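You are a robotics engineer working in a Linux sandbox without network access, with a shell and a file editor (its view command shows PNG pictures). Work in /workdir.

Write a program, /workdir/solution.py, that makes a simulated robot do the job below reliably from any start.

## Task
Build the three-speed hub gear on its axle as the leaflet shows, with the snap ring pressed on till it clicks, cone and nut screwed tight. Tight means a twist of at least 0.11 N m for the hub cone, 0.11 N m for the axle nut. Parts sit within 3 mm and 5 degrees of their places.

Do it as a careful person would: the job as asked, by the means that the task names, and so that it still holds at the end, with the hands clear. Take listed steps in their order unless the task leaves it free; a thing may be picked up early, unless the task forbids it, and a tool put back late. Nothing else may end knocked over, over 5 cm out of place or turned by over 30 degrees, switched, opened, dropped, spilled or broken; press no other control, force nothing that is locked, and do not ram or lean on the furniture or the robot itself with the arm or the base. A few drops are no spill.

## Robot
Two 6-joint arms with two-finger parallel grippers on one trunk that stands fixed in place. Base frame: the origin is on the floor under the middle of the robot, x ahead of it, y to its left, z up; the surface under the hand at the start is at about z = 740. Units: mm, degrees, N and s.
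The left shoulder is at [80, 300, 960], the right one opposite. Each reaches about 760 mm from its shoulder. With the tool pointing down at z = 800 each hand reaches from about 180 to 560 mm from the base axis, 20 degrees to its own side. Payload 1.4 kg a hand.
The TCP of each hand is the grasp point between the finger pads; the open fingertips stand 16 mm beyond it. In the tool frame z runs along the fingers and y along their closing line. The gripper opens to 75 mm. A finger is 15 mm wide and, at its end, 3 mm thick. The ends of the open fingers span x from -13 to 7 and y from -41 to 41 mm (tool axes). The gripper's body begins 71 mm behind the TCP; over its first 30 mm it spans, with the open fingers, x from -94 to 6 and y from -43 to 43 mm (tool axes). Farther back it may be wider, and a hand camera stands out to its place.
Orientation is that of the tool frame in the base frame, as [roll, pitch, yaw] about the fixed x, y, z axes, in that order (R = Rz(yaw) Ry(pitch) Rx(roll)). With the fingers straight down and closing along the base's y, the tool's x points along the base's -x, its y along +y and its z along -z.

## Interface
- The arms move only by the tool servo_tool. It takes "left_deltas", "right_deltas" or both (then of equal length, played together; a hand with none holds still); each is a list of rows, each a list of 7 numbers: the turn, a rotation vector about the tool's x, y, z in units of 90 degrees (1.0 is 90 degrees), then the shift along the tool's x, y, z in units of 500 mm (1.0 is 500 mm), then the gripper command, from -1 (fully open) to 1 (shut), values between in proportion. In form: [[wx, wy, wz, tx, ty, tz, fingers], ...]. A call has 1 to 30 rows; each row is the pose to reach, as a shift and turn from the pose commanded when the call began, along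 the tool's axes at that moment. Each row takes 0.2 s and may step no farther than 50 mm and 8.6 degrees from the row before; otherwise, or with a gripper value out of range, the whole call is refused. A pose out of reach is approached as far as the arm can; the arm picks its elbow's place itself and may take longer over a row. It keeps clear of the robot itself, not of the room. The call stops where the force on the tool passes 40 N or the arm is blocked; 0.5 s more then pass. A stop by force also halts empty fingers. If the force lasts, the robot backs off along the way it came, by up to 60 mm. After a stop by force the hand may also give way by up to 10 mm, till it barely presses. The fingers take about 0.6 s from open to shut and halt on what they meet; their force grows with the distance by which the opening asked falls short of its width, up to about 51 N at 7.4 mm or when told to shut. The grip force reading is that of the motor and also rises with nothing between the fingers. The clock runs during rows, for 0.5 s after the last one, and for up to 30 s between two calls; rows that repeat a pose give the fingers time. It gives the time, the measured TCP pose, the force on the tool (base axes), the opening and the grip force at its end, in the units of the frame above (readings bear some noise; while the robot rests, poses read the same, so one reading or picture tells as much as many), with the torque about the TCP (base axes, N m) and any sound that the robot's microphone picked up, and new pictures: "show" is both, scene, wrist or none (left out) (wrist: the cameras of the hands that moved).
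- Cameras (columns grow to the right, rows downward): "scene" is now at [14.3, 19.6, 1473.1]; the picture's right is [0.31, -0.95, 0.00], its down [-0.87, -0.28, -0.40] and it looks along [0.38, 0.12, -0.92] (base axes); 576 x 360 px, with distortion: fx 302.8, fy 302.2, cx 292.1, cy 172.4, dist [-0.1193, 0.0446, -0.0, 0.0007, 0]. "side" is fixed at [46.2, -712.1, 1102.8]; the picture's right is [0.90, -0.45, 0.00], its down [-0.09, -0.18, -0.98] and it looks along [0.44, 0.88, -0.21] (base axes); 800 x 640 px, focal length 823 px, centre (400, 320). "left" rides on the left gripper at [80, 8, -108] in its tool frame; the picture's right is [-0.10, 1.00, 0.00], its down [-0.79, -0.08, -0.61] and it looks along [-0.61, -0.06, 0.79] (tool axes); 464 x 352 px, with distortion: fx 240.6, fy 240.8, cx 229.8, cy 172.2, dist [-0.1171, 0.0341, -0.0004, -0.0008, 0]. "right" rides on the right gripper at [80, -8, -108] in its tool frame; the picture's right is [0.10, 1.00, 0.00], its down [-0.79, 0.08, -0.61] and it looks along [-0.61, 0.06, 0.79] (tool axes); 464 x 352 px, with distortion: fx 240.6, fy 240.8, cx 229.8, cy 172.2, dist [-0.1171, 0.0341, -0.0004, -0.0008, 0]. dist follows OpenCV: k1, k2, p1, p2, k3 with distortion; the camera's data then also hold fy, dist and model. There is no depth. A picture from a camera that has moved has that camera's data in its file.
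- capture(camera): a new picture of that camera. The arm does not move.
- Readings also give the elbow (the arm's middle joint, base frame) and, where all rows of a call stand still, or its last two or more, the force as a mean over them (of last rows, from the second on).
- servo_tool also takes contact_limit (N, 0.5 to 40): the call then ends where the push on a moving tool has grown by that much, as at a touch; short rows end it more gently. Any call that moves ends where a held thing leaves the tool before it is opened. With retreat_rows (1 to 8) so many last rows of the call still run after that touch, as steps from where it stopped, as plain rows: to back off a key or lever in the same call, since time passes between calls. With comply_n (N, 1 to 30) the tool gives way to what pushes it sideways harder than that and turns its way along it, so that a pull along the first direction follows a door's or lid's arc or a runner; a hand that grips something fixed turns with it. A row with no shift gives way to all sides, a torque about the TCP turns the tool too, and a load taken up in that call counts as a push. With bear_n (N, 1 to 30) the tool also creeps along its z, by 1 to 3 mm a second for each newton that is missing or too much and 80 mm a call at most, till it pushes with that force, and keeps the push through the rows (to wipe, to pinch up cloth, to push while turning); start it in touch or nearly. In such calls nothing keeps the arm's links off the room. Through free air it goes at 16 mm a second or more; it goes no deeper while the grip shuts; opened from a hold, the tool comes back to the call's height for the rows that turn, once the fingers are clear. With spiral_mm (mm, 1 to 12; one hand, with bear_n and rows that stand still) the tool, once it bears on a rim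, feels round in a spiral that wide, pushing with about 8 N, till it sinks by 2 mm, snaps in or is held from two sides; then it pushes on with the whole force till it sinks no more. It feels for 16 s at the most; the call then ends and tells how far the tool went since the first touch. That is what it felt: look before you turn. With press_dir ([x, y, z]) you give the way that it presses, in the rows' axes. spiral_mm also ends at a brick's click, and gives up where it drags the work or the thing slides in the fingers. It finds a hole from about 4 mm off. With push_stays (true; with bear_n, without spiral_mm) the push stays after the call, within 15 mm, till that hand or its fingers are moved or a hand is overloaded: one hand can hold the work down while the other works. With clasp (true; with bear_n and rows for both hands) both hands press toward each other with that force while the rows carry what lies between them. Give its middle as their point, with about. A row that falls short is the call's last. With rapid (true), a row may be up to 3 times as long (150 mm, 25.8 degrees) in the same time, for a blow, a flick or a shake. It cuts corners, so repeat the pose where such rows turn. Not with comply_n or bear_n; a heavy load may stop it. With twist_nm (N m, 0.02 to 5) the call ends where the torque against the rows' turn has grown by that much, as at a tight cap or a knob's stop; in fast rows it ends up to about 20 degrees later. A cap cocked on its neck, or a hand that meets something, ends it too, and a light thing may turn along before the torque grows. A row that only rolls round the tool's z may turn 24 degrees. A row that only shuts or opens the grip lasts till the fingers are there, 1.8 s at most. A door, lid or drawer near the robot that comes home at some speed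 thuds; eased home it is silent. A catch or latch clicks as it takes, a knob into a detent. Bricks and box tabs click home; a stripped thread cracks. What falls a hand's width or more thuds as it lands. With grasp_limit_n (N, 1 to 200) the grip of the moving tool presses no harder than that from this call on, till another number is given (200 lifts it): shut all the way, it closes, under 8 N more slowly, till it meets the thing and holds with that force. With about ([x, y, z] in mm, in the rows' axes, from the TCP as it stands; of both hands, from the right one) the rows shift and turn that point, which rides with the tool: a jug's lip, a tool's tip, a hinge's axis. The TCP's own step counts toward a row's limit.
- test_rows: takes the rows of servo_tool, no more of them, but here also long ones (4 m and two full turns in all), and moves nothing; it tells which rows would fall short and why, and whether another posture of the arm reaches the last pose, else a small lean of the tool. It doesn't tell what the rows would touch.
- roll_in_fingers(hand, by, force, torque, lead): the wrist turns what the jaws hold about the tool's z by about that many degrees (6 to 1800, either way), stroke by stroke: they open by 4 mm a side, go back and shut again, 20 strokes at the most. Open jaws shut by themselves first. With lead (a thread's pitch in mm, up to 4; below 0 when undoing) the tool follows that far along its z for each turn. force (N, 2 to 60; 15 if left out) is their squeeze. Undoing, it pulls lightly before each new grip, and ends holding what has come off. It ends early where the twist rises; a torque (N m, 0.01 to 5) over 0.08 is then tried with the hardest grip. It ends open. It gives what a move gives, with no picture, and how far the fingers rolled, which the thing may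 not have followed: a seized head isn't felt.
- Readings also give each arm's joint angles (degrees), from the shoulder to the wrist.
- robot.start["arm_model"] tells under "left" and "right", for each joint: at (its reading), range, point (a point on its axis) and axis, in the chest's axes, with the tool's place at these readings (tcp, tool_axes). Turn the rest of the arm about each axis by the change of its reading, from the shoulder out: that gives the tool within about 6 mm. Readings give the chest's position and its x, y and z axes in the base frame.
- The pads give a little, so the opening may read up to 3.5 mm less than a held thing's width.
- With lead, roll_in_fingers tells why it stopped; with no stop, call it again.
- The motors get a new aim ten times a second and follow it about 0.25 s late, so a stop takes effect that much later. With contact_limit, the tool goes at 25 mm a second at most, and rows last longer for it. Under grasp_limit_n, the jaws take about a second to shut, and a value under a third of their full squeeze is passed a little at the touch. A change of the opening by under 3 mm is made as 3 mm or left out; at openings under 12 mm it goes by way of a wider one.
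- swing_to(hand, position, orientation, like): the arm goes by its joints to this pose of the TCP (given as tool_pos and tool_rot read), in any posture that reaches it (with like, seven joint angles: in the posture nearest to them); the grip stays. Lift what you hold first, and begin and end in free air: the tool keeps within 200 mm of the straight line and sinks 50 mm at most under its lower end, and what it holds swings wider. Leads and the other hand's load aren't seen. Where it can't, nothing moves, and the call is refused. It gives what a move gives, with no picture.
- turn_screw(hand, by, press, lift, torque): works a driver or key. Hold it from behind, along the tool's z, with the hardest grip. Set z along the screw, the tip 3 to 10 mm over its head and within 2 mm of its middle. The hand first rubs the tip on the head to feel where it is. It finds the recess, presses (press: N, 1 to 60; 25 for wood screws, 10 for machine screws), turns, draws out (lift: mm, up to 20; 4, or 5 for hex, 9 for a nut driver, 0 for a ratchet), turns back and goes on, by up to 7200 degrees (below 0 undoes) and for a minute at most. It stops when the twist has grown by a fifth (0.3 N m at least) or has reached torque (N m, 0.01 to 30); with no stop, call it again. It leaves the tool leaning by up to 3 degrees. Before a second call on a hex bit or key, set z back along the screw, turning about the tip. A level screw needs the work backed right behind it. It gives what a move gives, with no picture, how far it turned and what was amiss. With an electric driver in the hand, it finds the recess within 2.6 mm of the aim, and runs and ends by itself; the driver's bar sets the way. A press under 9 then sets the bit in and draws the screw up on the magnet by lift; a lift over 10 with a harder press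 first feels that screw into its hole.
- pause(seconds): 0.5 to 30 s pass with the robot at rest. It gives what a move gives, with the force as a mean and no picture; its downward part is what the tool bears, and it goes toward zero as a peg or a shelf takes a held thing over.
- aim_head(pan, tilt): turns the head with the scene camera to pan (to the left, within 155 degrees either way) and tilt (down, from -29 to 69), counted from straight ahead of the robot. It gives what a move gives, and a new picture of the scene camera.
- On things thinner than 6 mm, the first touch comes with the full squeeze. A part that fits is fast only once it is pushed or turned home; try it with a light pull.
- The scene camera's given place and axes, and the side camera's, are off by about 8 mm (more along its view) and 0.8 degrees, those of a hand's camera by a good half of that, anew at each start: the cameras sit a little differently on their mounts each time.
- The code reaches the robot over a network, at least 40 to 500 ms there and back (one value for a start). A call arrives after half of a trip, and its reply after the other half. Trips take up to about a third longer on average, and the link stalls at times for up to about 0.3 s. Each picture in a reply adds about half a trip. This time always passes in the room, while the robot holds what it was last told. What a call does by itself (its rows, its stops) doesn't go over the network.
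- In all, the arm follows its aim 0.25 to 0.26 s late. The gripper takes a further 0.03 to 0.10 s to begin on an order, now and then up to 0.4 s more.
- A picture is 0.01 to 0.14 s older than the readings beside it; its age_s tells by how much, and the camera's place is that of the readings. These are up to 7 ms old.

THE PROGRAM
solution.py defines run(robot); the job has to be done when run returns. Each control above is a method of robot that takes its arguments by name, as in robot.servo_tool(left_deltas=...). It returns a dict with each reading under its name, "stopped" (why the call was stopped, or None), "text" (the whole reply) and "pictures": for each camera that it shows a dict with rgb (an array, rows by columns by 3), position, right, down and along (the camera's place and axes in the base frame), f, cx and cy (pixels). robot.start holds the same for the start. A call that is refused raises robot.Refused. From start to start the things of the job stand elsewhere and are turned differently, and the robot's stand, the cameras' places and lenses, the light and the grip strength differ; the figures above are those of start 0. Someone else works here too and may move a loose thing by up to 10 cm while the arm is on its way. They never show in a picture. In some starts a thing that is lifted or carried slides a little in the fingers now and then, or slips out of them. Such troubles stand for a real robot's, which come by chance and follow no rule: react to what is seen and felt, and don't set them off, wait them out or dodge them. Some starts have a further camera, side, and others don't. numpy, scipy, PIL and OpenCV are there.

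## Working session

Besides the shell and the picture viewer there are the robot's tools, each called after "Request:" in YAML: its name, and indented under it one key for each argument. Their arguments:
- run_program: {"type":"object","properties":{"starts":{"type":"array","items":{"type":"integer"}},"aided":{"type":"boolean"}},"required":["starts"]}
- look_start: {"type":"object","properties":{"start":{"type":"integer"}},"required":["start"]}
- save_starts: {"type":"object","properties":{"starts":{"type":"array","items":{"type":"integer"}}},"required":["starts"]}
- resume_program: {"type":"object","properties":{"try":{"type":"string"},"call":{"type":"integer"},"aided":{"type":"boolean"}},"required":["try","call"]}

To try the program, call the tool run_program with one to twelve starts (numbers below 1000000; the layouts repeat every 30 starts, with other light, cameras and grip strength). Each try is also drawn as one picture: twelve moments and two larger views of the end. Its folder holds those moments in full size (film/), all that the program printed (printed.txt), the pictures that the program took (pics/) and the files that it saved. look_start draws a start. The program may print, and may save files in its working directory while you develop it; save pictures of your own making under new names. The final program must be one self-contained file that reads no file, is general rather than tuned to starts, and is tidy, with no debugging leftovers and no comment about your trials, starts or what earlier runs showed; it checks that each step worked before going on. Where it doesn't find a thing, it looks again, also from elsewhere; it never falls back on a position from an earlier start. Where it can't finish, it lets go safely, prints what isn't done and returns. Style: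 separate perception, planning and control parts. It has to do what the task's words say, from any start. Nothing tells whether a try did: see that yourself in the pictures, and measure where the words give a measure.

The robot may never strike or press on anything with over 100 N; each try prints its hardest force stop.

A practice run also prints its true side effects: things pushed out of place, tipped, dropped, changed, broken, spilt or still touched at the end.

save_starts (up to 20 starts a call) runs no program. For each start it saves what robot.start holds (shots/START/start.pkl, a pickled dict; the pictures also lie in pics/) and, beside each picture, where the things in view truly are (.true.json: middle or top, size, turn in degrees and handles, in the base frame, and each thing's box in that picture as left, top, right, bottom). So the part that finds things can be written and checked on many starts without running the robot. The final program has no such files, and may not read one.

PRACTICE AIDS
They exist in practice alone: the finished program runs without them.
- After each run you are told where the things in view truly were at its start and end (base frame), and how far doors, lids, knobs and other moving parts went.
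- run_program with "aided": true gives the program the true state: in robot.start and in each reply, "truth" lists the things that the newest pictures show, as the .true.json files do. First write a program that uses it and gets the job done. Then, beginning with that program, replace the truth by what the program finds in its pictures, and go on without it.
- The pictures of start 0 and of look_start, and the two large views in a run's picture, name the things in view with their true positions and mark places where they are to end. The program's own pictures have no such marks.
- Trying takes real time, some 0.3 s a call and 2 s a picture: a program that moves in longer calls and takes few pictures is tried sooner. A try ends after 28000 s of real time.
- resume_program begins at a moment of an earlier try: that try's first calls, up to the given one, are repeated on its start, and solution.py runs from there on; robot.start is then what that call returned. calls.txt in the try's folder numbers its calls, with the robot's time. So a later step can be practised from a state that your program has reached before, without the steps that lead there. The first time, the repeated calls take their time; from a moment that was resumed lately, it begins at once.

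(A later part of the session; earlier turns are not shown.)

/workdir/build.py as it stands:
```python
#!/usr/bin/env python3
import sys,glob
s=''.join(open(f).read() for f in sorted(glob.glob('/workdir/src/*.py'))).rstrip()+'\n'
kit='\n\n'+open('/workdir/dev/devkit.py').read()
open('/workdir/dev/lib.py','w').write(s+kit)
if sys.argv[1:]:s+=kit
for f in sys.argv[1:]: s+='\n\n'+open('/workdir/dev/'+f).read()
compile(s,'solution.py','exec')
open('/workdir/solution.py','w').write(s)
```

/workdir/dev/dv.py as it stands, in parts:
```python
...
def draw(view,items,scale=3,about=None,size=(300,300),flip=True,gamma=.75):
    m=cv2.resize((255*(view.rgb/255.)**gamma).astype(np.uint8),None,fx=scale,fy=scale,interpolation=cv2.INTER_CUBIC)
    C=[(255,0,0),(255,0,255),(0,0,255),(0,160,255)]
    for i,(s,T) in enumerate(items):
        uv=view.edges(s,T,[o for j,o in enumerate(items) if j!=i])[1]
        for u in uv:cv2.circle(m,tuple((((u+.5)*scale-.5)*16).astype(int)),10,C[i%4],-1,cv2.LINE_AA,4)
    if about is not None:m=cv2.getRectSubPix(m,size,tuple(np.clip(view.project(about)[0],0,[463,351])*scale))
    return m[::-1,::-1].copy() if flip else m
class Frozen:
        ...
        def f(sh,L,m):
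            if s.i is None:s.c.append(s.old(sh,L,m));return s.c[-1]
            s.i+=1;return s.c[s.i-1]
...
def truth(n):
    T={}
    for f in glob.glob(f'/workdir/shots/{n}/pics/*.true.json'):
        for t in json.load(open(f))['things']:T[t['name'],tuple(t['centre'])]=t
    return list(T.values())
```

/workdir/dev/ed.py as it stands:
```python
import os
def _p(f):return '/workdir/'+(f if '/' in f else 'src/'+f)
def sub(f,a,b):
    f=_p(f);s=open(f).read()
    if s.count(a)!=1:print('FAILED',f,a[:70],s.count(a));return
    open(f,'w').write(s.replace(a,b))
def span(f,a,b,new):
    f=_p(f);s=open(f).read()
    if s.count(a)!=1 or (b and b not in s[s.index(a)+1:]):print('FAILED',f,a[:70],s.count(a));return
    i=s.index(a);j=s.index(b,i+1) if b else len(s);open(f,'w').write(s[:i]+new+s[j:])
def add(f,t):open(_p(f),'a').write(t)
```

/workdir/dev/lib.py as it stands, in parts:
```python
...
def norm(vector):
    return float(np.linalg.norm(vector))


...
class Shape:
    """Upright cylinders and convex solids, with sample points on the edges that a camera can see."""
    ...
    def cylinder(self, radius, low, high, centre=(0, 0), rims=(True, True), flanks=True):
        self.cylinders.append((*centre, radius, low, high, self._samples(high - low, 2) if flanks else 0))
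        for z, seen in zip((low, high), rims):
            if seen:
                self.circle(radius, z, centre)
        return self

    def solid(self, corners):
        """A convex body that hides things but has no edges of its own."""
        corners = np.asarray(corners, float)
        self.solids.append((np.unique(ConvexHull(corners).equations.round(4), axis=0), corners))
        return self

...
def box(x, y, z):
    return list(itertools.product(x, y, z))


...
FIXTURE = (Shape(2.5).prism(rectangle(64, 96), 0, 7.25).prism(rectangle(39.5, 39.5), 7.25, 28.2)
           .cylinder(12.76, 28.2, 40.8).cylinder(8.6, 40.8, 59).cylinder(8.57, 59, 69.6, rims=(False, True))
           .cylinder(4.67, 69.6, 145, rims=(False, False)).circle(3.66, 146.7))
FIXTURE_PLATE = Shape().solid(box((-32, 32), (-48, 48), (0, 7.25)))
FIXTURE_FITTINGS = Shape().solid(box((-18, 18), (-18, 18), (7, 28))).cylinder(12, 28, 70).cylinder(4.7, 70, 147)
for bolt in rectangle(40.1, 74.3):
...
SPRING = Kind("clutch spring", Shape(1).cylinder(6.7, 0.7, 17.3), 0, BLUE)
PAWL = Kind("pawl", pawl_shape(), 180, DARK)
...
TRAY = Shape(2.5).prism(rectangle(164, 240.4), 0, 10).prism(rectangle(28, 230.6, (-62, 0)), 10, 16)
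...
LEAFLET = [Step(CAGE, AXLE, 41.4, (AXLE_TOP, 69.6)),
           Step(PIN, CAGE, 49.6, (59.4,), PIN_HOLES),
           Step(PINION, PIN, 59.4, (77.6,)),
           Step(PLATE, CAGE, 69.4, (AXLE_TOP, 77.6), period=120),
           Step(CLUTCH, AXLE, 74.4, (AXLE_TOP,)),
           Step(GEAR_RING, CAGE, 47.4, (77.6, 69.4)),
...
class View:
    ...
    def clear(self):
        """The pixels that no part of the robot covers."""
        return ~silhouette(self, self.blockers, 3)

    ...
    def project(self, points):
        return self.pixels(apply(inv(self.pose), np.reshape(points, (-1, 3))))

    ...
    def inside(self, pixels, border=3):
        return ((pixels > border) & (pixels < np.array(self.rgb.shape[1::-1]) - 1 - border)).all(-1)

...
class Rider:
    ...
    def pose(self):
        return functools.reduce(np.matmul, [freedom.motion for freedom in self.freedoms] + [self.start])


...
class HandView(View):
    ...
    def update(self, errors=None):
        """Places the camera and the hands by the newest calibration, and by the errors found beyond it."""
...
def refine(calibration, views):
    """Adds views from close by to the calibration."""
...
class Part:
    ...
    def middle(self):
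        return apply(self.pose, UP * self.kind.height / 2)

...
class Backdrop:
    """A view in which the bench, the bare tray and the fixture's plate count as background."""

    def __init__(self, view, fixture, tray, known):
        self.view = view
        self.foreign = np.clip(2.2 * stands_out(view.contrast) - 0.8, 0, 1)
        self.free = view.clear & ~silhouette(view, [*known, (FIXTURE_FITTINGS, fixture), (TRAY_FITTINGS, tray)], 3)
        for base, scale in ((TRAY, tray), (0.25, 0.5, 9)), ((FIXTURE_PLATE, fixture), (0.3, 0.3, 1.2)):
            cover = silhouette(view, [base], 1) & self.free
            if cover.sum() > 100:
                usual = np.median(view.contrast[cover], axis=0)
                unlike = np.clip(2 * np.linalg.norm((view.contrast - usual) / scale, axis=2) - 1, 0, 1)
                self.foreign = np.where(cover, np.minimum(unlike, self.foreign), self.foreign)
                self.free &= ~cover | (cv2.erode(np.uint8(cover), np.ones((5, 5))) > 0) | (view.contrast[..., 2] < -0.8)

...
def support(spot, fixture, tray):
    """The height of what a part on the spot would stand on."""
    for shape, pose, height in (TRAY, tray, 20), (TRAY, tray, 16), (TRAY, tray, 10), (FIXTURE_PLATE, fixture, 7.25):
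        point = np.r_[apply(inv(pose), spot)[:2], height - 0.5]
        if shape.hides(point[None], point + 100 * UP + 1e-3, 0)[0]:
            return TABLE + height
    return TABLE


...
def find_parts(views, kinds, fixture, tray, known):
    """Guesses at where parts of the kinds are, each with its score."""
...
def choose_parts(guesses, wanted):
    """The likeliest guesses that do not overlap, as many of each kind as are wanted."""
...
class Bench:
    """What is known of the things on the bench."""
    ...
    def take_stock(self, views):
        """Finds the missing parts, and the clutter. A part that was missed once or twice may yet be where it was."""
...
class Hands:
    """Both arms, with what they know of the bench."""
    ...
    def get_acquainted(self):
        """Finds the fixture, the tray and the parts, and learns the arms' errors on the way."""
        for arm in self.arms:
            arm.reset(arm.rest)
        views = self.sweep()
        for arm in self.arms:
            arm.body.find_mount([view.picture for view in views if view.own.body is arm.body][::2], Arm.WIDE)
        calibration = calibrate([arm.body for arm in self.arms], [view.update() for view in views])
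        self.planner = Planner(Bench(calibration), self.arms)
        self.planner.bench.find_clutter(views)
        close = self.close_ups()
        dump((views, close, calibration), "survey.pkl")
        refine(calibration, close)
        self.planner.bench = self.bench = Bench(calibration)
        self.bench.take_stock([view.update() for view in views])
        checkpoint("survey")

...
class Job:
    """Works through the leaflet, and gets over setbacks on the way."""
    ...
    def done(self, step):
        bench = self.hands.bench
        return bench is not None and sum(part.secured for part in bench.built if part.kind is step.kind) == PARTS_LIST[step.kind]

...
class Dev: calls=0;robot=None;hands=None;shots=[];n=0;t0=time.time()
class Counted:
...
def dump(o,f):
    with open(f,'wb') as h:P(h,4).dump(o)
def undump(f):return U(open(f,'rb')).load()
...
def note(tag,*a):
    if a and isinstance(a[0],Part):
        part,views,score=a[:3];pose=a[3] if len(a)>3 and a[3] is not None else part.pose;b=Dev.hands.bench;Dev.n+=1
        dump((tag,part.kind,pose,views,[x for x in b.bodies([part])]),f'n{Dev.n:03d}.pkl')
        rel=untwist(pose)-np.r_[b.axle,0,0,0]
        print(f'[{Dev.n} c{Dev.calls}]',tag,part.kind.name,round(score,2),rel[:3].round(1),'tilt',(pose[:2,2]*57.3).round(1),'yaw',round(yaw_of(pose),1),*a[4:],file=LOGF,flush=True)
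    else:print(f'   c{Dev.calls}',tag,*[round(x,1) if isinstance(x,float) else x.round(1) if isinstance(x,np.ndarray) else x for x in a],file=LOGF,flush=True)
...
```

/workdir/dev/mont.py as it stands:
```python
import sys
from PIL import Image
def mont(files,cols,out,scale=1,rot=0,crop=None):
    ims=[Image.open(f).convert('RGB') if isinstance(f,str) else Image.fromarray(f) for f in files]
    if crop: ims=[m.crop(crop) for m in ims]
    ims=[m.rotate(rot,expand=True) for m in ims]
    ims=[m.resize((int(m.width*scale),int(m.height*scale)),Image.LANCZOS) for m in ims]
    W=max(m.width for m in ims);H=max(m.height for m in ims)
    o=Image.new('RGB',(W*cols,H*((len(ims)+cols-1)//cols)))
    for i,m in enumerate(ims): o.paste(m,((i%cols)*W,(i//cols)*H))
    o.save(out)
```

Request:
run_program:
  starts: [30,37,38,55,58,71,73,76]

```text
start 30: the program ran to its end; ended at 199 s after 150 calls; force stops 0; side effects: none; picture: runs/058_start30/film.png
truly, at the start (base frame, mm): planet cage middle [369.0, 134.0, 749.0], turned -79.0 degrees; pinion pin middle [384.0, -37.0, 764.0], turned -88.0 degrees; planet pinion middle [455.0, 141.0, 745.0], turned 22.0 degrees; pinion pin middle [385.0, -77.0, 764.0], turned -88.0 degrees; planet pinion middle [498.0, 298.0, 745.0], turned 144.0 degrees; pinion pin middle [387.0, -117.0, 764.0], turned -88.0 degrees; planet pinion middle [307.0, 232.0, 745.0], turned 96.0 degrees; cage plate middle [441.0, -50.0, 762.0], turned -48.0 degrees; sliding clutch middle [444.0, 341.0, 749.0], turned 67.0 degrees; gear ring middle [308.0, 426.0, 760.0], turned -89.0 degrees; clutch spring middle [626.0, -198.0, 749.0], turned -124.0 degrees; pawl middle [251.0, -50.0, 747.0], turned -121.0 degrees; pawl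 middle [488.0, 14.0, 742.0], turned 155.0 degrees; ball ring middle [590.0, 136.0, 750.0], turned -142.0 degrees; sprocket driver middle [613.0, 18.0, 754.0], turned 65.0 degrees; sprocket middle [464.0, -134.0, 762.0], turned -78.0 degrees
truly, at the end (base frame, mm): planet cage middle [369.0, 134.0, 749.0], turned -79.0 degrees; pinion pin middle [384.0, -37.0, 764.0], turned -88.0 degrees; planet pinion middle [455.0, 141.0, 745.0], turned 22.0 degrees; pinion pin middle [385.0, -77.0, 764.0], turned -88.0 degrees; planet pinion middle [498.0, 298.0, 745.0], turned 144.0 degrees; pinion pin middle [387.0, -117.0, 764.0], turned -88.0 degrees; planet pinion middle [307.0, 232.0, 745.0], turned 96.0 degrees; cage plate middle [441.0, -50.0, 762.0], turned -48.0 degrees; sliding clutch middle [444.0, 341.0, 749.0], turned 67.0 degrees; gear ring middle [308.0, 426.0, 760.0], turned -89.0 degrees; clutch spring middle [626.0, -198.0, 749.0], turned -124.0 degrees; pawl middle [251.0, -50.0, 747.0], turned -121.0 degrees; pawl middle [488.0, 14.0, 742.0], turned 155.0 degrees; ball ring middle [590.0, 136.0, 750.0], turned -142.0 degrees; sprocket driver middle [613.0, 18.0, 754.0], turned 65.0 degrees; sprocket middle [464.0, -134.0, 762.0], turned -78.0 degrees

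start 37: the program ran to its end; ended at 218 s after 150 calls; force stops 0; side effects: none; picture: runs/058_start37/film.png
truly, at the start (base frame, mm): planet cage middle [419.0, 467.0, 749.0], turned 4.0 degrees; pinion pin middle [408.0, -53.0, 764.0], turned -79.0 degrees; planet pinion middle [459.0, 178.0, 745.0], turned 7.0 degrees; pinion pin middle [415.0, -92.0, 764.0], turned -79.0 degrees; planet pinion middle [495.0, 415.0, 745.0], turned 170.0 degrees; pinion pin middle [423.0, -132.0, 764.0], turned -79.0 degrees; planet pinion middle [409.0, 254.0, 745.0], turned -51.0 degrees; cage plate middle [467.0, -57.0, 762.0], turned -39.0 degrees; sliding clutch middle [577.0, 180.0, 749.0], turned 129.0 degrees; gear ring middle [616.0, 107.0, 760.0], turned -147.0 degrees; clutch spring middle [590.0, -122.0, 747.0], turned -80.0 degrees; pawl middle [502.0, 207.0, 747.0], turned -110.0 degrees; pawl middle [527.0, 50.0, 747.0], turned -2.0 degrees; ball ring middle [383.0, 331.0, 750.0], turned -65.0 degrees; sprocket driver middle [437.0, 89.0, 754.0], turned -156.0 degrees; sprocket middle [502.0, -136.0, 762.0], turned -69.0 degrees
truly, at the end (base frame, mm): planet cage middle [419.0, 467.0, 749.0], turned 4.0 degrees; pinion pin middle [408.0, -53.0, 764.0], turned -79.0 degrees; planet pinion middle [459.0, 178.0, 745.0], turned 7.0 degrees; pinion pin middle [415.0, -92.0, 764.0], turned -79.0 degrees; planet pinion middle [495.0, 415.0, 745.0], turned 170.0 degrees; pinion pin middle [423.0, -132.0, 764.0], turned -79.0 degrees; planet pinion middle [409.0, 254.0, 745.0], turned -51.0 degrees; cage plate middle [467.0, -57.0, 762.0], turned -39.0 degrees; sliding clutch middle [577.0, 180.0, 749.0], turned 129.0 degrees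; gear ring middle [616.0, 107.0, 760.0], turned -147.0 degrees; clutch spring middle [590.0, -122.0, 747.0], turned -80.0 degrees; pawl middle [502.0, 207.0, 747.0], turned -110.0 degrees; pawl middle [527.0, 50.0, 747.0], turned -2.0 degrees; ball ring middle [383.0, 331.0, 750.0], turned -65.0 degrees; sprocket driver middle [437.0, 89.0, 754.0], turned -156.0 degrees; sprocket middle [502.0, -136.0, 762.0], turned -69.0 degrees

start 38: the program ran to its end; ended at 157 s after 114 calls; force stops 0; side effects: none; picture: runs/058_start38/film.png
truly, at the start (base frame, mm): planet cage middle [535.0, -372.0, 749.0], turned -19.0 degrees; pinion pin middle [350.0, -369.0, 764.0], turned -126.0 degrees; planet pinion middle [732.0, -333.0, 745.0], turned -147.0 degrees; pinion pin middle [326.0, -401.0, 764.0], turned -126.0 degrees; planet pinion middle [592.0, -65.0, 745.0], turned 75.0 degrees; pinion pin middle [303.0, -434.0, 764.0], turned -126.0 degrees; planet pinion middle [515.0, -284.0, 745.0], turned 19.0 degrees; cage plate middle [387.0, -415.0, 762.0], turned -86.0 degrees; sliding clutch middle [453.0, -54.0, 749.0], turned -139.0 degrees; gear ring middle [265.0, -308.0, 760.0], turned 153.0 degrees; clutch spring middle [365.0, -262.0, 749.0], turned -97.0 degrees; pawl middle [139.0, -460.0, 747.0], turned 128.0 degrees; pawl middle [197.0, -424.0, 747.0], turned -7.0 degrees; ball ring middle [540.0, -129.0, 750.0], turned 180.0 degrees; sprocket driver middle [661.0, -116.0, 754.0], turned -35.0 degrees; sprocket middle [353.0, -495.0, 762.0], turned -116.0 degrees
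truly, at the end (base frame, mm): planet cage middle [535.0, -372.0, 749.0], turned -19.0 degrees; pinion pin middle [350.0, -369.0, 764.0], turned -126.0 degrees; planet pinion middle [732.0, -333.0, 745.0], turned -147.0 degrees; pinion pin middle [326.0, -401.0, 764.0], turned -126.0 degrees; planet pinion middle [592.0, -65.0, 745.0], turned 75.0 degrees; pinion pin middle [303.0, -434.0, 764.0], turned -126.0 degrees; planet pinion middle [515.0, -284.0, 745.0], turned 19.0 degrees; cage plate middle [387.0, -415.0, 762.0], turned -86.0 degrees; sliding clutch middle [453.0, -54.0, 749.0], turned -139.0 degrees; gear ring middle [265.0, -308.0, 760.0], turned 153.0 degrees; clutch spring middle [365.0, -262.0, 749.0], turned -97.0 degrees; pawl middle [139.0, -460.0, 747.0], turned 128.0 degrees; pawl middle [197.0, -424.0, 747.0], turned -7.0 degrees; ball ring middle [540.0, -129.0, 750.0], turned 180.0 degrees; sprocket driver middle [661.0, -116.0, 754.0], turned -35.0 degrees; sprocket middle [353.0, -495.0, 762.0], turned -116.0 degrees

start 55: the program ran to its end; ended at 222 s after 150 calls; force stops 0; side effects: none; picture: runs/058_start55/film.png
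truly, at the start (base frame, mm): planet cage middle [545.0, 80.0, 749.0], turned 6.0 degrees; pinion pin middle [382.0, -75.0, 764.0], turned -87.0 degrees; planet pinion middle [524.0, 440.0, 745.0], turned -131.0 degrees; pinion pin middle [384.0, -115.0, 764.0], turned -87.0 degrees; planet pinion middle [351.0, 200.0, 745.0], turned 101.0 degrees; pinion pin middle [386.0, -155.0, 764.0], turned -87.0 degrees; planet pinion middle [387.0, 105.0, 745.0], turned 44.0 degrees; cage plate middle [440.0, -88.0, 762.0], turned -47.0 degrees; sliding clutch middle [292.0, 342.0, 749.0], turned 85.0 degrees; gear ring middle [383.0, 290.0, 760.0], turned 135.0 degrees; clutch spring middle [445.0, 306.0, 749.0], turned 0.0 degrees; pawl middle [522.0, -110.0, 757.0], turned -165.0 degrees; pawl middle [583.0, -80.0, 747.0], turned -100.0 degrees; ball ring middle [500.0, 345.0, 750.0], turned 90.0 degrees; sprocket driver middle [618.0, 283.0, 754.0], turned 88.0 degrees; sprocket middle [463.0, -171.0, 762.0], turned -77.0 degrees
truly, at the end (base frame, mm): planet cage middle [545.0, 80.0, 749.0], turned 6.0 degrees; pinion pin middle [382.0, -75.0, 764.0], turned -87.0 degrees; planet pinion middle [524.0, 440.0, 745.0], turned -131.0 degrees; pinion pin middle [384.0, -115.0, 764.0], turned -87.0 degrees; planet pinion middle [351.0, 200.0, 745.0], turned 101.0 degrees; pinion pin middle [386.0, -155.0, 764.0], turned -87.0 degrees; planet pinion middle [387.0, 105.0, 745.0], turned 44.0 degrees; cage plate middle [440.0, -88.0, 762.0], turned -47.0 degrees; sliding clutch middle [292.0, 342.0, 749.0], turned 85.0 degrees; gear ring middle [383.0, 290.0, 760.0], turned 135.0 degrees; clutch spring middle [445.0, 306.0, 749.0], turned 0.0 degrees; pawl middle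 [522.0, -110.0, 757.0], turned -165.0 degrees; pawl middle [583.0, -80.0, 747.0], turned -100.0 degrees; ball ring middle [500.0, 345.0, 750.0], turned 90.0 degrees; sprocket driver middle [618.0, 283.0, 754.0], turned 88.0 degrees; sprocket middle [463.0, -171.0, 762.0], turned -77.0 degrees

start 58: the program ran to its end; ended at 199 s after 142 calls; force stops 0; side effects: none; picture: runs/058_start58/film.png
truly, at the start (base frame, mm): planet cage middle [285.0, 137.0, 749.0], turned -175.0 degrees; pinion pin middle [375.0, -71.0, 764.0], turned -85.0 degrees; planet pinion middle [340.0, 2.0, 745.0], turned -174.0 degrees; pinion pin middle [379.0, -111.0, 764.0], turned -85.0 degrees; planet pinion middle [327.0, -151.0, 745.0], turned -9.0 degrees; pinion pin middle [382.0, -151.0, 764.0], turned -85.0 degrees; planet pinion middle [257.0, 77.0, 745.0], turned 99.0 degrees; cage plate middle [433.0, -81.0, 762.0], turned -45.0 degrees; sliding clutch middle [495.0, 149.0, 749.0], turned -54.0 degrees; gear ring middle [463.0, 326.0, 760.0], turned -141.0 degrees; pawl middle [374.0, -323.0, 747.0], turned -89.0 degrees; pawl middle [214.0, -344.0, 747.0], turned -77.0 degrees; ball ring middle [315.0, 243.0, 750.0], turned 118.0 degrees; sprocket driver middle [487.0, 43.0, 754.0], turned -60.0 degrees; sprocket middle [461.0, -163.0, 762.0], turned -75.0 degrees; hub ball race middle [435.0, -246.0, 762.0], turned -85.0 degrees
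truly, at the end (base frame, mm): planet cage middle [285.0, 137.0, 749.0], turned -175.0 degrees; pinion pin middle [375.0, -71.0, 764.0], turned -85.0 degrees; planet pinion middle [340.0, 2.0, 745.0], turned -174.0 degrees; pinion pin middle [379.0, -111.0, 764.0], turned -85.0 degrees; planet pinion middle [327.0, -151.0, 745.0], turned -9.0 degrees; pinion pin middle [382.0, -151.0, 764.0], turned -85.0 degrees; planet pinion middle [257.0, 77.0, 745.0], turned 99.0 degrees; cage plate middle [433.0, -81.0, 762.0], turned -45.0 degrees; sliding clutch middle [495.0, 149.0, 749.0], turned -54.0 degrees; gear ring middle [463.0, 326.0, 760.0], turned -141.0 degrees; pawl middle [374.0, -323.0, 747.0], turned -89.0 degrees; pawl middle [214.0, -344.0, 747.0], turned -77.0 degrees; ball ring middle [315.0, 243.0, 750.0], turned 118.0 degrees; sprocket driver middle [487.0, 43.0, 754.0], turned -60.0 degrees; sprocket middle [461.0, -163.0, 762.0], turned -75.0 degrees; hub ball race middle [435.0, -246.0, 762.0], turned -85.0 degrees

start 71: the program ran to its end; ended at 246 s after 150 calls; force stops 0; side effects: none; picture: runs/058_start71/film.png
truly, at the start (base frame, mm): planet cage middle [381.0, 212.0, 749.0], turned -99.0 degrees; pinion pin middle [441.0, -41.0, 764.0], turned -96.0 degrees; planet pinion middle [585.0, 177.0, 745.0], turned -171.0 degrees; pinion pin middle [436.0, -81.0, 764.0], turned -96.0 degrees; planet pinion middle [407.0, 36.0, 745.0], turned -166.0 degrees; pinion pin middle [432.0, -121.0, 764.0], turned -96.0 degrees; planet pinion middle [355.0, 326.0, 745.0], turned 130.0 degrees; cage plate middle [496.0, -63.0, 762.0], turned -56.0 degrees; sliding clutch middle [272.0, 200.0, 749.0], turned -167.0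 degrees; gear ring middle [385.0, 119.0, 760.0], turned 149.0 degrees; clutch spring middle [283.0, 36.0, 749.0], turned 129.0 degrees; pawl middle [564.0, 136.0, 747.0], turned -5.0 degrees; pawl middle [333.0, 26.0, 747.0], turned -101.0 degrees; ball ring middle [538.0, 68.0, 750.0], turned -89.0 degrees; sprocket driver middle [561.0, 428.0, 754.0], turned -127.0 degrees; sprocket middle [506.0, -149.0, 762.0], turned -86.0 degrees
truly, at the end (base frame, mm): planet cage middle [381.0, 212.0, 749.0], turned -99.0 degrees; pinion pin middle [441.0, -41.0, 764.0], turned -96.0 degrees; planet pinion middle [585.0, 177.0, 745.0], turned -171.0 degrees; pinion pin middle [436.0, -81.0, 764.0], turned -96.0 degrees; planet pinion middle [407.0, 36.0, 745.0], turned -166.0 degrees; pinion pin middle [432.0, -121.0, 764.0], turned -96.0 degrees; planet pinion middle [355.0, 326.0, 745.0], turned 130.0 degrees; cage plate middle [496.0, -63.0, 762.0], turned -56.0 degrees; sliding clutch middle [272.0, 200.0, 749.0], turned -167.0 degrees; gear ring middle [385.0, 119.0, 760.0], turned 149.0 degrees; clutch spring middle [283.0, 36.0, 749.0], turned 129.0 degrees; pawl middle [564.0, 136.0, 747.0], turned -5.0 degrees; pawl middle [333.0, 26.0, 747.0], turned -101.0 degrees; ball ring middle [538.0, 68.0, 750.0], turned -89.0 degrees; sprocket driver middle [561.0, 428.0, 754.0], turned -127.0 degrees; sprocket middle [506.0, -149.0, 762.0], turned -86.0 degrees

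start 73: the program ran to its end; ended at 191 s after 130 calls; force stops 0; side effects: none; picture: runs/058_start73/film.png
truly, at the start (base frame, mm): planet cage middle [458.0, 233.0, 749.0], turned 137.0 degrees; pinion pin middle [322.0, -115.0, 764.0], turned -94.0 degrees; planet pinion middle [332.0, -40.0, 745.0], turned 56.0 degrees; pinion pin middle [319.0, -155.0, 764.0], turned -94.0 degrees; planet pinion middle [252.0, -60.0, 745.0], turned -45.0 degrees; pinion pin middle [317.0, -195.0, 764.0], turned -94.0 degrees; planet pinion middle [553.0, 177.0, 745.0], turned -117.0 degrees; cage plate middle [378.0, -134.0, 762.0], turned -54.0 degrees; sliding clutch middle [512.0, 337.0, 749.0], turned -36.0 degrees; gear ring middle [581.0, -110.0, 760.0], turned 66.0 degrees; clutch spring middle [495.0, -394.0, 749.0], turned 147.0 degrees; pawl middle [462.0, -54.0, 747.0], turned 96.0 degrees; pawl middle [411.0, -425.0, 747.0], turned -22.0 degrees; ball ring middle [564.0, 98.0, 750.0], turned 162.0 degrees; sprocket driver middle [349.0, 61.0, 754.0], turned 53.0 degrees; sprocket middle [392.0, -220.0, 762.0], turned -84.0 degrees
truly, at the end (base frame, mm): planet cage middle [458.0, 233.0, 749.0], turned 137.0 degrees; pinion pin middle [322.0, -115.0, 764.0], turned -94.0 degrees; planet pinion middle [332.0, -40.0, 745.0], turned 56.0 degrees; pinion pin middle [319.0, -155.0, 764.0], turned -94.0 degrees; planet pinion middle [252.0, -60.0, 745.0], turned -45.0 degrees; pinion pin middle [317.0, -195.0, 764.0], turned -94.0 degrees; planet pinion middle [553.0, 177.0, 745.0], turned -117.0 degrees; cage plate middle [378.0, -134.0, 762.0], turned -54.0 degrees; sliding clutch middle [512.0, 337.0, 749.0], turned -36.0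 degrees; gear ring middle [581.0, -110.0, 760.0], turned 66.0 degrees; clutch spring middle [495.0, -394.0, 749.0], turned 147.0 degrees; pawl middle [462.0, -54.0, 747.0], turned 96.0 degrees; pawl middle [411.0, -425.0, 747.0], turned -22.0 degrees; ball ring middle [564.0, 98.0, 750.0], turned 162.0 degrees; sprocket driver middle [349.0, 61.0, 754.0], turned 53.0 degrees; sprocket middle [392.0, -220.0, 762.0], turned -84.0 degrees

start 76: the program ran to its end; ended at 198 s after 146 calls; force stops 0; side effects: none; picture: runs/058_start76/film.png
truly, at the start (base frame, mm): planet cage middle [358.0, 176.0, 749.0], turned 74.0 degrees; pinion pin middle [374.0, -184.0, 764.0], turned -82.0 degrees; planet pinion middle [534.0, 34.0, 745.0], turned -90.0 degrees; pinion pin middle [379.0, -224.0, 764.0], turned -82.0 degrees; planet pinion middle [373.0, 306.0, 745.0], turned -15.0 degrees; pinion pin middle [385.0, -263.0, 764.0], turned -82.0 degrees; planet pinion middle [521.0, 325.0, 745.0], turned 135.0 degrees; cage plate middle [433.0, -191.0, 762.0], turned -42.0 degrees; sliding clutch middle [495.0, 61.0, 749.0], turned 96.0 degrees; gear ring middle [570.0, -39.0, 760.0], turned -125.0 degrees; clutch spring middle [538.0, 108.0, 749.0], turned -107.0 degrees; pawl middle [335.0, 29.0, 747.0], turned 16.0 degrees; pawl middle [387.0, -53.0, 747.0], turned -156.0 degrees; ball ring middle [309.0, -84.0, 750.0], turned 57.0 degrees; sprocket driver middle [569.0, 190.0, 754.0], turned -114.0 degrees; sprocket middle [464.0, -272.0, 762.0], turned -72.0 degrees
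truly, at the end (base frame, mm): planet cage middle [358.0, 176.0, 749.0], turned 74.0 degrees; pinion pin middle [374.0, -184.0, 764.0], turned -82.0 degrees; planet pinion middle [534.0, 34.0, 745.0], turned -90.0 degrees; pinion pin middle [379.0, -224.0, 764.0], turned -82.0 degrees; planet pinion middle [373.0, 306.0, 745.0], turned -15.0 degrees; pinion pin middle [385.0, -263.0, 764.0], turned -82.0 degrees; planet pinion middle [521.0, 325.0, 745.0], turned 135.0 degrees; cage plate middle [433.0, -191.0, 762.0], turned -42.0 degrees; sliding clutch middle [495.0, 61.0, 749.0], turned 96.0 degrees; gear ring middle [570.0, -39.0, 760.0], turned -125.0 degrees; clutch spring middle [538.0, 108.0, 749.0], turned -107.0 degrees; pawl middle [335.0, 29.0, 747.0], turned 16.0 degrees; pawl middle [387.0, -53.0, 747.0], turned -156.0 degrees; ball ring middle [309.0, -84.0, 750.0], turned 57.0 degrees; sprocket driver middle [569.0, 190.0, 754.0], turned -114.0 degrees; sprocket middle [464.0, -272.0, 762.0], turned -72.0 degrees
```

```bash
cd /workdir; tail -n 12 runs/058_start30/log.txt | cut -c1-200; for d in runs/058*; do grep -c stock $d/log.txt; done
```

```text
  File "solution.py", line 2267, in get_acquainted
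    checkpoint("survey")
    ~~~~~~~~~~^^^^^^^^^^
  File "solution.py", line 2838, in checkpoint
    dump((Dev.calls,Dev.hands),f'cp_{name}.pkl');print('checkpoint',name,'call',Dev.calls,'t',round(time.time()-Dev.t0),file=LOGF,flush=True)
    ~~~~^^^^^^^^^^^^^^^^^^^^^^^^^^^^^^^^^^^^^^^^
  File "solution.py", line 2834, in dump
    with open(f,'wb') as h:P(h,4).dump(o)
                           ~~~~~~~~~~~^^^
_pickle.PicklingError: Can't pickle <class '<run_path>.Hands'>: import of module '<run_path>' failed
   c150 FAILED
   c150 rss 462 cpu 30.6
13
13
13
13
12
13
13
13
```

```bash
cd /workdir; cat > dev/x1.py <<'E'
import resource
_run=run
def _init(s,r,_f=Hands.__init__):
    _f(s,r);Dev.hands=s
Hands.__init__=_init
def run(robot):
    global LOGF
    LOGF=open('log.txt','w');Dev.robot=Counted(robot)
    try:_run(Dev.robot)
    except Exception:traceback.print_exc(file=LOGF,limit=-4)
    note('DONE' if all(Job(Dev.hands).done(s) for s in LEAFLET) else 'FAILED')
    note('rss',resource.getrusage(0).ru_maxrss//1024,'cpu',time.process_time())
E
./build.py x1.py; grep stock runs/058_start58/log.txt; for d in runs/058*; do grep stock $d/log.txt | tail -n 2| cut -c1-90; done; cat > /tmp/a.py <<'E'
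from dv import *
views,close,cal=undump('../runs/058_start58/survey.pkl');f=cal.places[FIXTURE]
c=f[:3,3]+(0,0,20);print(c)
V=[v for v in views+close if v.inside(v.project(c)[0],20) and v.clear[tuple(v.project(c)[0].astype(int)[::-1])]]
V=sorted(V,key=lambda v:(v in close,norm(v.pose[:3,3]-c)))
ims=[draw(v,[],2,c,(300,300)) for v in V[:15]]
print([v in close for v in V])
mont(ims,5,'../pics/a.png')
E
cd dev; rm -f ../pics/a.png; OMP_NUM_THREADS=1 PYTHONPATH=.:$PYTHONPATH python /tmp/a.py
```

```text
   c142 stock planet cage 0.6 [286.6 133.1 749. ] False 0.0
   c142 stock sprocket driver 0.5 [487.1  34.6 753. ] False 0.0
   c142 stock axle nut 0.5 [562.5 115.6 744.3] False 45.0
   c142 stock ball ring 0.5 [318.6 239.8 750. ] False 0.0
   c142 stock gear ring 0.5 [468.5 319.7 760. ] False 0.0
   c142 stock hub cone 0.5 [243.7 362.4 746.8] False 0.0
   c142 stock planet pinion 0.4 [338.7  -3.5 745. ] False 0.0
   c142 stock planet pinion 0.4 [ 323.3 -156.7  745. ] False 0.0
   c142 stock planet pinion 0.4 [257.2  73.1 745. ] False 0.0
   c142 stock sliding clutch 0.3 [497.1 141.5 749.5] False 45.0
   c142 stock pawl 0.1 [ 367.  -330.5  747. ] False 90.0
   c142 stock pawl 0.1 [ 206.3 -348.3  747. ] False 112.5
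   c150 stock pawl 0.2 [488.7   7.5 742.5] True 157.5
   c150 stock pawl 0.2 [248.7 -52.6 747. ] False 45.0
   c150 stock pawl 0.2 [496.6 221.5 747. ] False 67.5
   c150 stock pawl 0.2 [526.1  63.5 747. ] False 0.0
   c114 stock pawl 0.1 [ 204.8 -427.   747. ] False 0.0
   c114 stock pawl 0.1 [ 148.3 -460.4  747. ] False 135.0
   c150 stock pawl 0.2 [584.7 -74.7 747. ] False 90.0
   c150 stock pawl 0.1 [ 467.7 -390.   742.5] True 180.0
   c142 stock pawl 0.1 [ 367.  -330.5  747. ] False 90.0
   c142 stock pawl 0.1 [ 206.3 -348.3  747. ] False 112.5
   c150 stock pawl 0.2 [342.2  22.8 747. ] False 67.5
   c150 stock pawl 0.2 [574.4 132.5 747. ] False 0.0
   c130 stock pawl 0.2 [457.4 -56.4 747. ] False 90.0
   c130 stock pawl 0.1 [ 404.6 -428.6  747. ] False 157.5
   c146 stock pawl 0.2 [371.5 -58.4 747. ] False 22.5
   c146 stock pawl 0.2 [320.3  24.3 747. ] False 22.5
[407.71  23.21 760.  ]
[False, False, False, False, False, False, False, False, True, True, True, True, True, True, True, True, True, True, True, True]
```

View /workdir/pics/a.png

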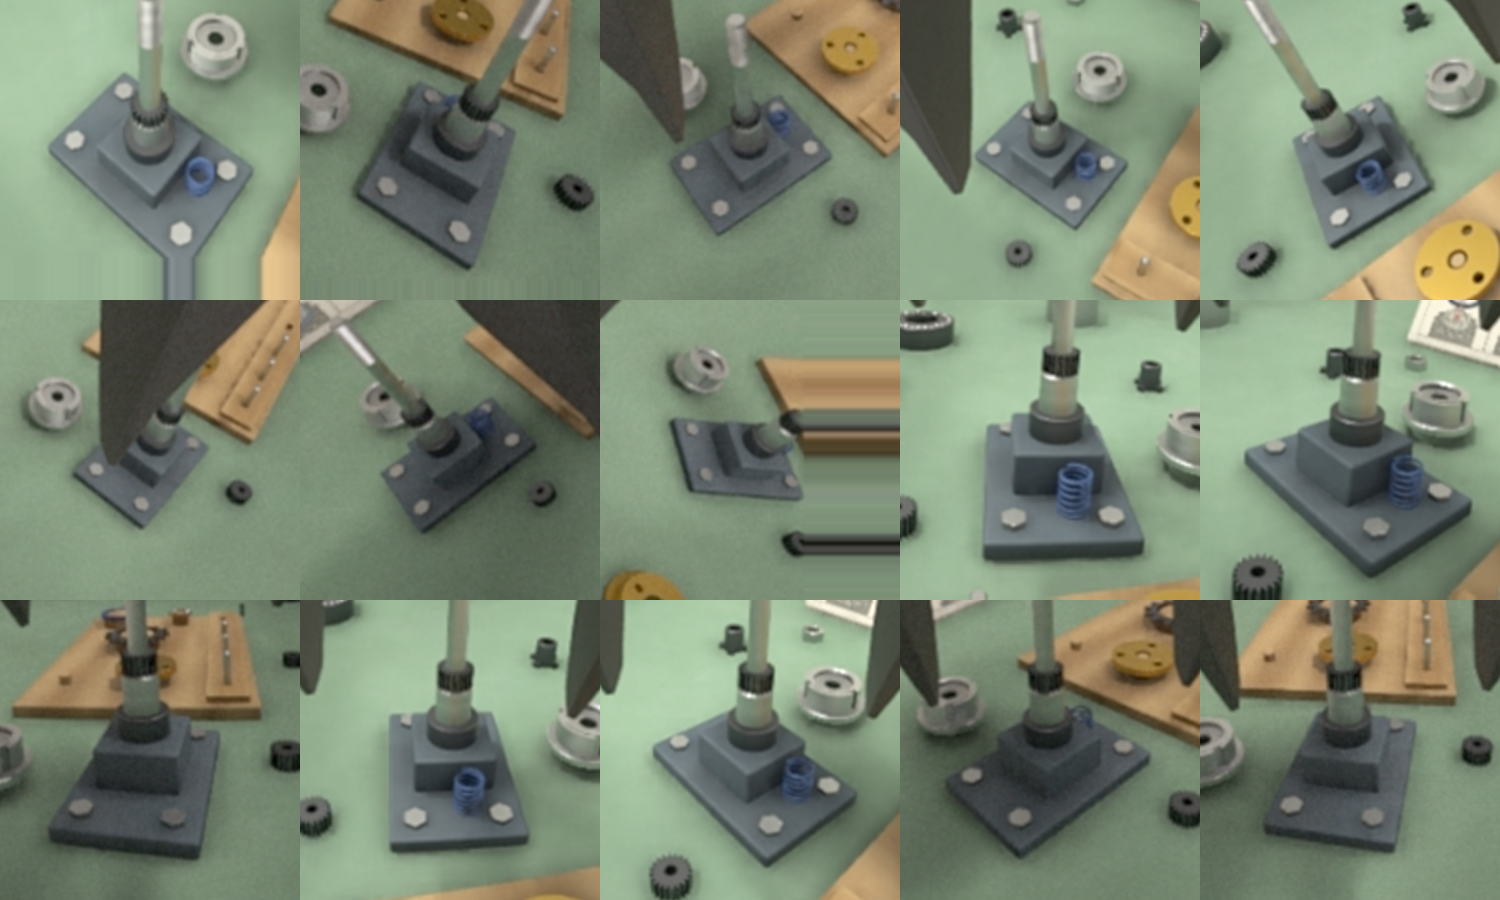

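```bash
cd /workdir; cat > /tmp/a.py <<'E'
from dv import *
ims=[]
for r,k,c in (58,SPRING,(413,-7,755)),(55,PAWL,(522,-105,757)):
    views,close,cal=undump(f'../runs/058_start{r}/survey.pkl');refine(cal,close);b=Bench(cal)
    for v in views+close:v.update();v.attention=None;v.__dict__.pop('slopes',None)
    dump((views,close,cal),f'/tmp/s{r}.pkl')
    known=[p.body for p in b.on_tray];c=np.array(c,float)
    for V in views,views+close:
        G=find_parts(V,[k],b.fixture,b.tray,known)
        print(r,[(round(s,2),p.middle.round(),p.lying) for s,p in sorted(G,key=lambda g:-g[0])[:5]], [(round(s,2),p.middle.round()) for s,p in G if norm(p.middle-c)<25])
    V=[v for v in views+close if v.inside(v.project(c)[0],20) and v.clear[tuple(v.project(c)[0].astype(int)[::-1])]]
    V=sorted(V,key=lambda v:(norm(v.pose[:3,3]-c)))
    for v in V[:8]:
        B=Backdrop(v,b.fixture,b.tray,known);ims.append(draw(v,[],2.5,c,(190,190)))
        v.rgb=np.uint8(np.dstack([B.foreign*255,B.foreign*255,~B.free*255]));ims.append(draw(v,[],2.5,c,(190,190),gamma=1))
mont(ims,8,'../pics/a.png')
E
cd dev; rm -f ../pics/a.png; OMP_NUM_THREADS=1 PYTHONPATH=.:$PYTHONPATH python /tmp/a.py
```

```text
58 [(np.float64(0.0), array([414.,  -5., 756.]), False)] [(np.float64(0.0), array([414.,  -5., 756.]))]
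58 [(np.float64(0.0), array([442.,  -0., 754.]), True), (np.float64(0.0), array([414.,  -4., 756.]), False)] [(np.float64(0.0), array([414.,  -4., 756.]))]
55 [(np.float64(0.22), array([585., -75., 747.]), False), (np.float64(0.2), array([387., 109., 743.]), True), (np.float64(0.19), array([350., 204., 742.]), True), (np.float64(0.17), array([524., 449., 743.]), True), (np.float64(0.15), array([291., 347., 743.]), True)] [(np.float64(0.05), array([ 523., -105.,  757.])), (np.float64(0.0), array([ 531., -107.,  743.])), (np.float64(0.0), array([ 523., -125.,  753.]))]
55 [(np.float64(0.34), array([584., -75., 747.]), False), (np.float64(0.17), array([388., 107., 742.]), True), (np.float64(0.17), array([524., 449., 742.]), True), (np.float64(0.15), array([292., 347., 743.]), True), (np.float64(0.14), array([353., 206., 743.]), True)] [(np.float64(0.09), array([ 541., -113.,  747.])), (np.float64(0.1), array([ 523., -104.,  757.])), (np.float64(0.0), array([ 530., -125.,  753.]))]
```

View /workdir/pics/a.png

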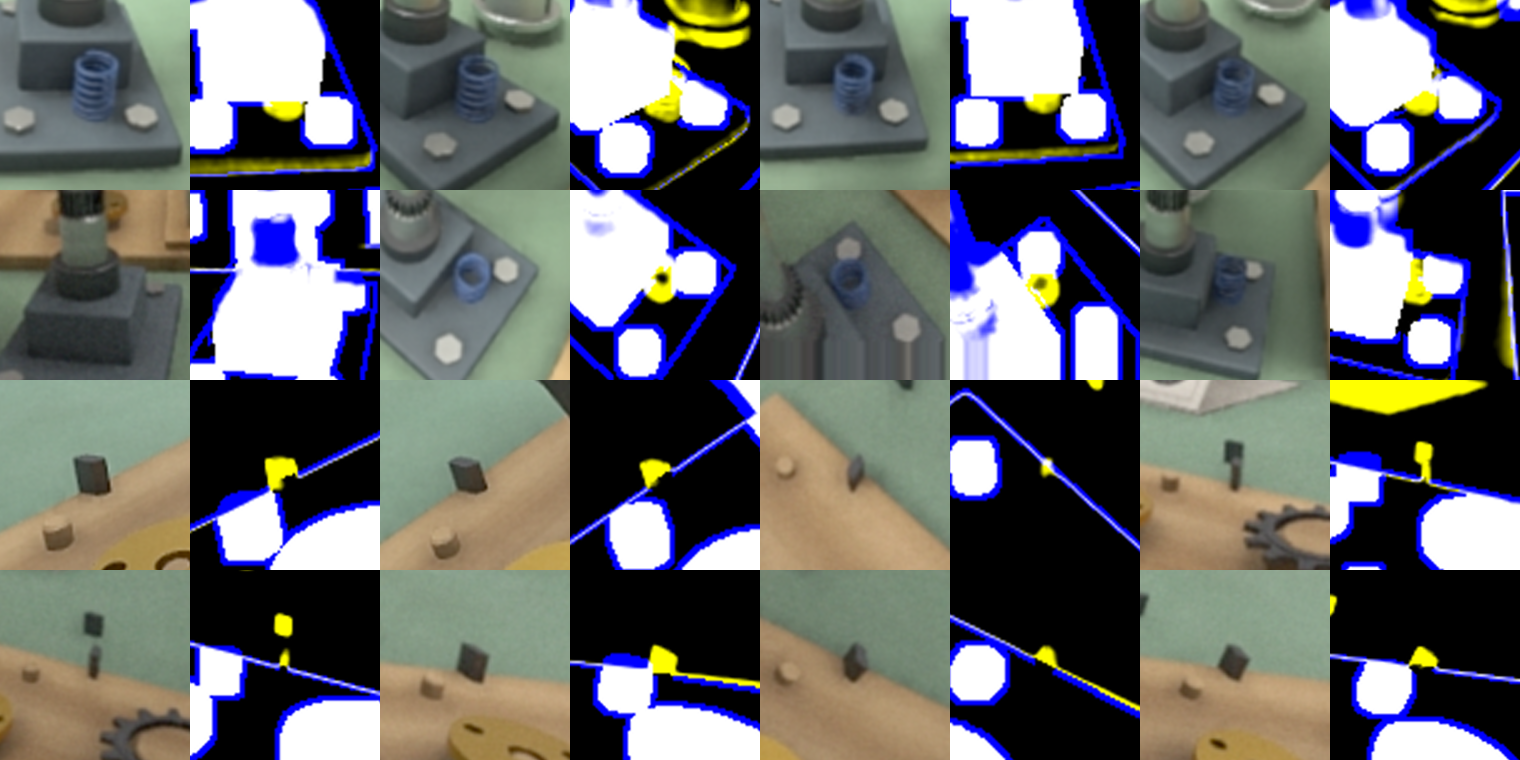

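```bash
cd /workdir; cat > /tmp/e.py <<'E'
from ed import *
sub('32_models.py','''FIXTURE_PLATE = Shape().solid(box((-32, 32), (-48, 48), (0, 7.25)))
FIXTURE_FITTINGS = Shape().solid(box((-18, 18), (-18, 18), (7, 28))).cylinder(12, 28, 70)''','''FIXTURE_BASE = Shape().solid(box((-32, 32), (-48, 48), (0, 7.25))).solid(box((-19.7, 19.7), (-19.7, 19.7), (7, 28.2)))
FIXTURE_FITTINGS = Shape().cylinder(12, 28, 70)''')
sub('48_survey.py','''((TRAY, tray), (0.25, 0.5, 9)), ((FIXTURE_PLATE, fixture), (0.3, 0.3, 1.2))''','''((TRAY, tray), (0.25, 0.5, 1.1)), ((FIXTURE_BASE, fixture), (0.3, 0.3, 1.4))''')
sub('48_survey.py','''(FIXTURE_PLATE, fixture, 7.25)''','''(FIXTURE_BASE, fixture, 7.25)''')
sub('48_survey.py','''the bare tray and the fixture's plate count''','''the bare tray and the fixture's base count''')
sub('70_handling.py','''self.bench.take_stock([view.update() for view in views])''','''self.bench.take_stock([view.update() for view in views + close])''')
E
cd dev; PYTHONPATH=. python /tmp/e.py; cd ..; ./build.py x1.py; cat > dev/t24.py <<'E'
# stock-taking on saved surveys: t24.py RUNDIR...
from dv import *
import lib
for d in sys.argv[1:]:
    n=int(d.split('start')[1]);f=f'/tmp/s{n}.pkl'
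    if not os.path.exists(f):
        views,close,cal=undump(f'../runs/{d}/survey.pkl');refine(cal,close);dump((views,close,cal),f)
    views,close,cal=undump(f);b=Bench(cal);V=[v.update() for v in views+close];t=time.time()
    G=find_parts(V,b.missing,b.fixture,b.tray,[p.body for p in b.on_tray]);lib.note=lambda *a:0
    C=choose_parts(G,b.missing);S={id(p):s for s,p in G}
    T=[t for t in truth(n%30) if t['name'] in {k.name for k in b.missing}]
    off=np.median([min((p.middle-t['centre'] for p in C if p.kind.name==t['name']),key=norm,default=np.zeros(3)) for t in T],0)
    bad=[t['name'] for t in T if not any(p.kind.name==t['name'] and norm(p.middle-off-t['centre'])<22 and p.lying==(t['tilt']>45) for p in C)]
    rest=[(s,p) for s,p in G if all(norm((p.middle-q.middle)[:2])>0.7*(p.kind.radius+q.kind.radius) for q in C)]
    print(n,len(C),'BAD' if bad else '',bad,'low',[f'{p.kind.name.split()[-1]}:{S[id(p)]:.2f}' for p in C[-3:]],'false',[f'{p.kind.name.split()[-1]}:{s:.2f}' for s,p in sorted(rest,key=lambda g:-g[0])[:2]],round(time.time()-t),flush=True)
E
cd dev; export OMP_NUM_THREADS=1; (python t24.py $(cd ../runs; ls -d 057*) > /tmp/o1 2>&1 & python t24.py $(cd ../runs; ls -d 058*) > /tmp/o2 2>&1; wait); cat /tmp/o1 /tmp/o2 | cut -c1-200
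```

```text
39 13  [] low ['clutch:0.26', 'pawl:0.23', 'pawl:0.13'] false ['cone:0.14', 'pinion:0.12'] 31
41 13  [] low ['clutch:0.37', 'pawl:0.36', 'pawl:0.19'] false ['cone:0.17', 'cone:0.14'] 34
43 13  [] low ['nut:0.34', 'pawl:0.32', 'pawl:0.13'] false ['cone:0.14', 'ring:0.13'] 24
44 13  [] low ['pawl:0.39', 'clutch:0.37', 'pawl:0.33'] false ['driver:0.15', 'driver:0.14'] 28
46 13  [] low ['pawl:0.38', 'pawl:0.29', 'ring:0.27'] false ['pawl:0.16', 'cone:0.15'] 28
49 13  [] low ['pinion:0.33', 'pawl:0.25', 'pawl:0.17'] false ['cone:0.12', 'ring:0.12'] 26
51 13  [] low ['pinion:0.28', 'pawl:0.25', 'clutch:0.20'] false ['cone:0.21', 'cone:0.15'] 30
53 13  [] low ['driver:0.38', 'pawl:0.25', 'pawl:0.22'] false ['ring:0.15', 'cone:0.15'] 28
30 13  [] low ['driver:0.35', 'pawl:0.32', 'pawl:0.16'] false ['cone:0.14', 'driver:0.14'] 33
37 13  [] low ['pawl:0.37', 'pawl:0.30', 'ring:0.26'] false ['cone:0.16', 'cone:0.15'] 28
38 13  [] low ['nut:0.25', 'pawl:0.14', 'pawl:0.13'] false ['cone:0.15', 'pinion:0.11'] 14
55 13  [] low ['clutch:0.43', 'pawl:0.34', 'pawl:0.21'] false ['cone:0.16', 'pinion:0.15'] 29
58 13  [] low ['spring:0.31', 'pawl:0.12', 'pawl:0.09'] false ['cone:0.13', 'nut:0.09'] 31
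71 13  [] low ['pinion:0.36', 'pawl:0.32', 'pawl:0.21'] false ['cone:0.17', 'cone:0.14'] 30
73 13  [] low ['nut:0.36', 'pawl:0.31', 'pawl:0.12'] false ['cone:0.16', 'ring:0.13'] 20
76 13  [] low ['pawl:0.36', 'ring:0.27', 'pawl:0.26'] false ['cone:0.18', 'cone:0.14'] 25
```

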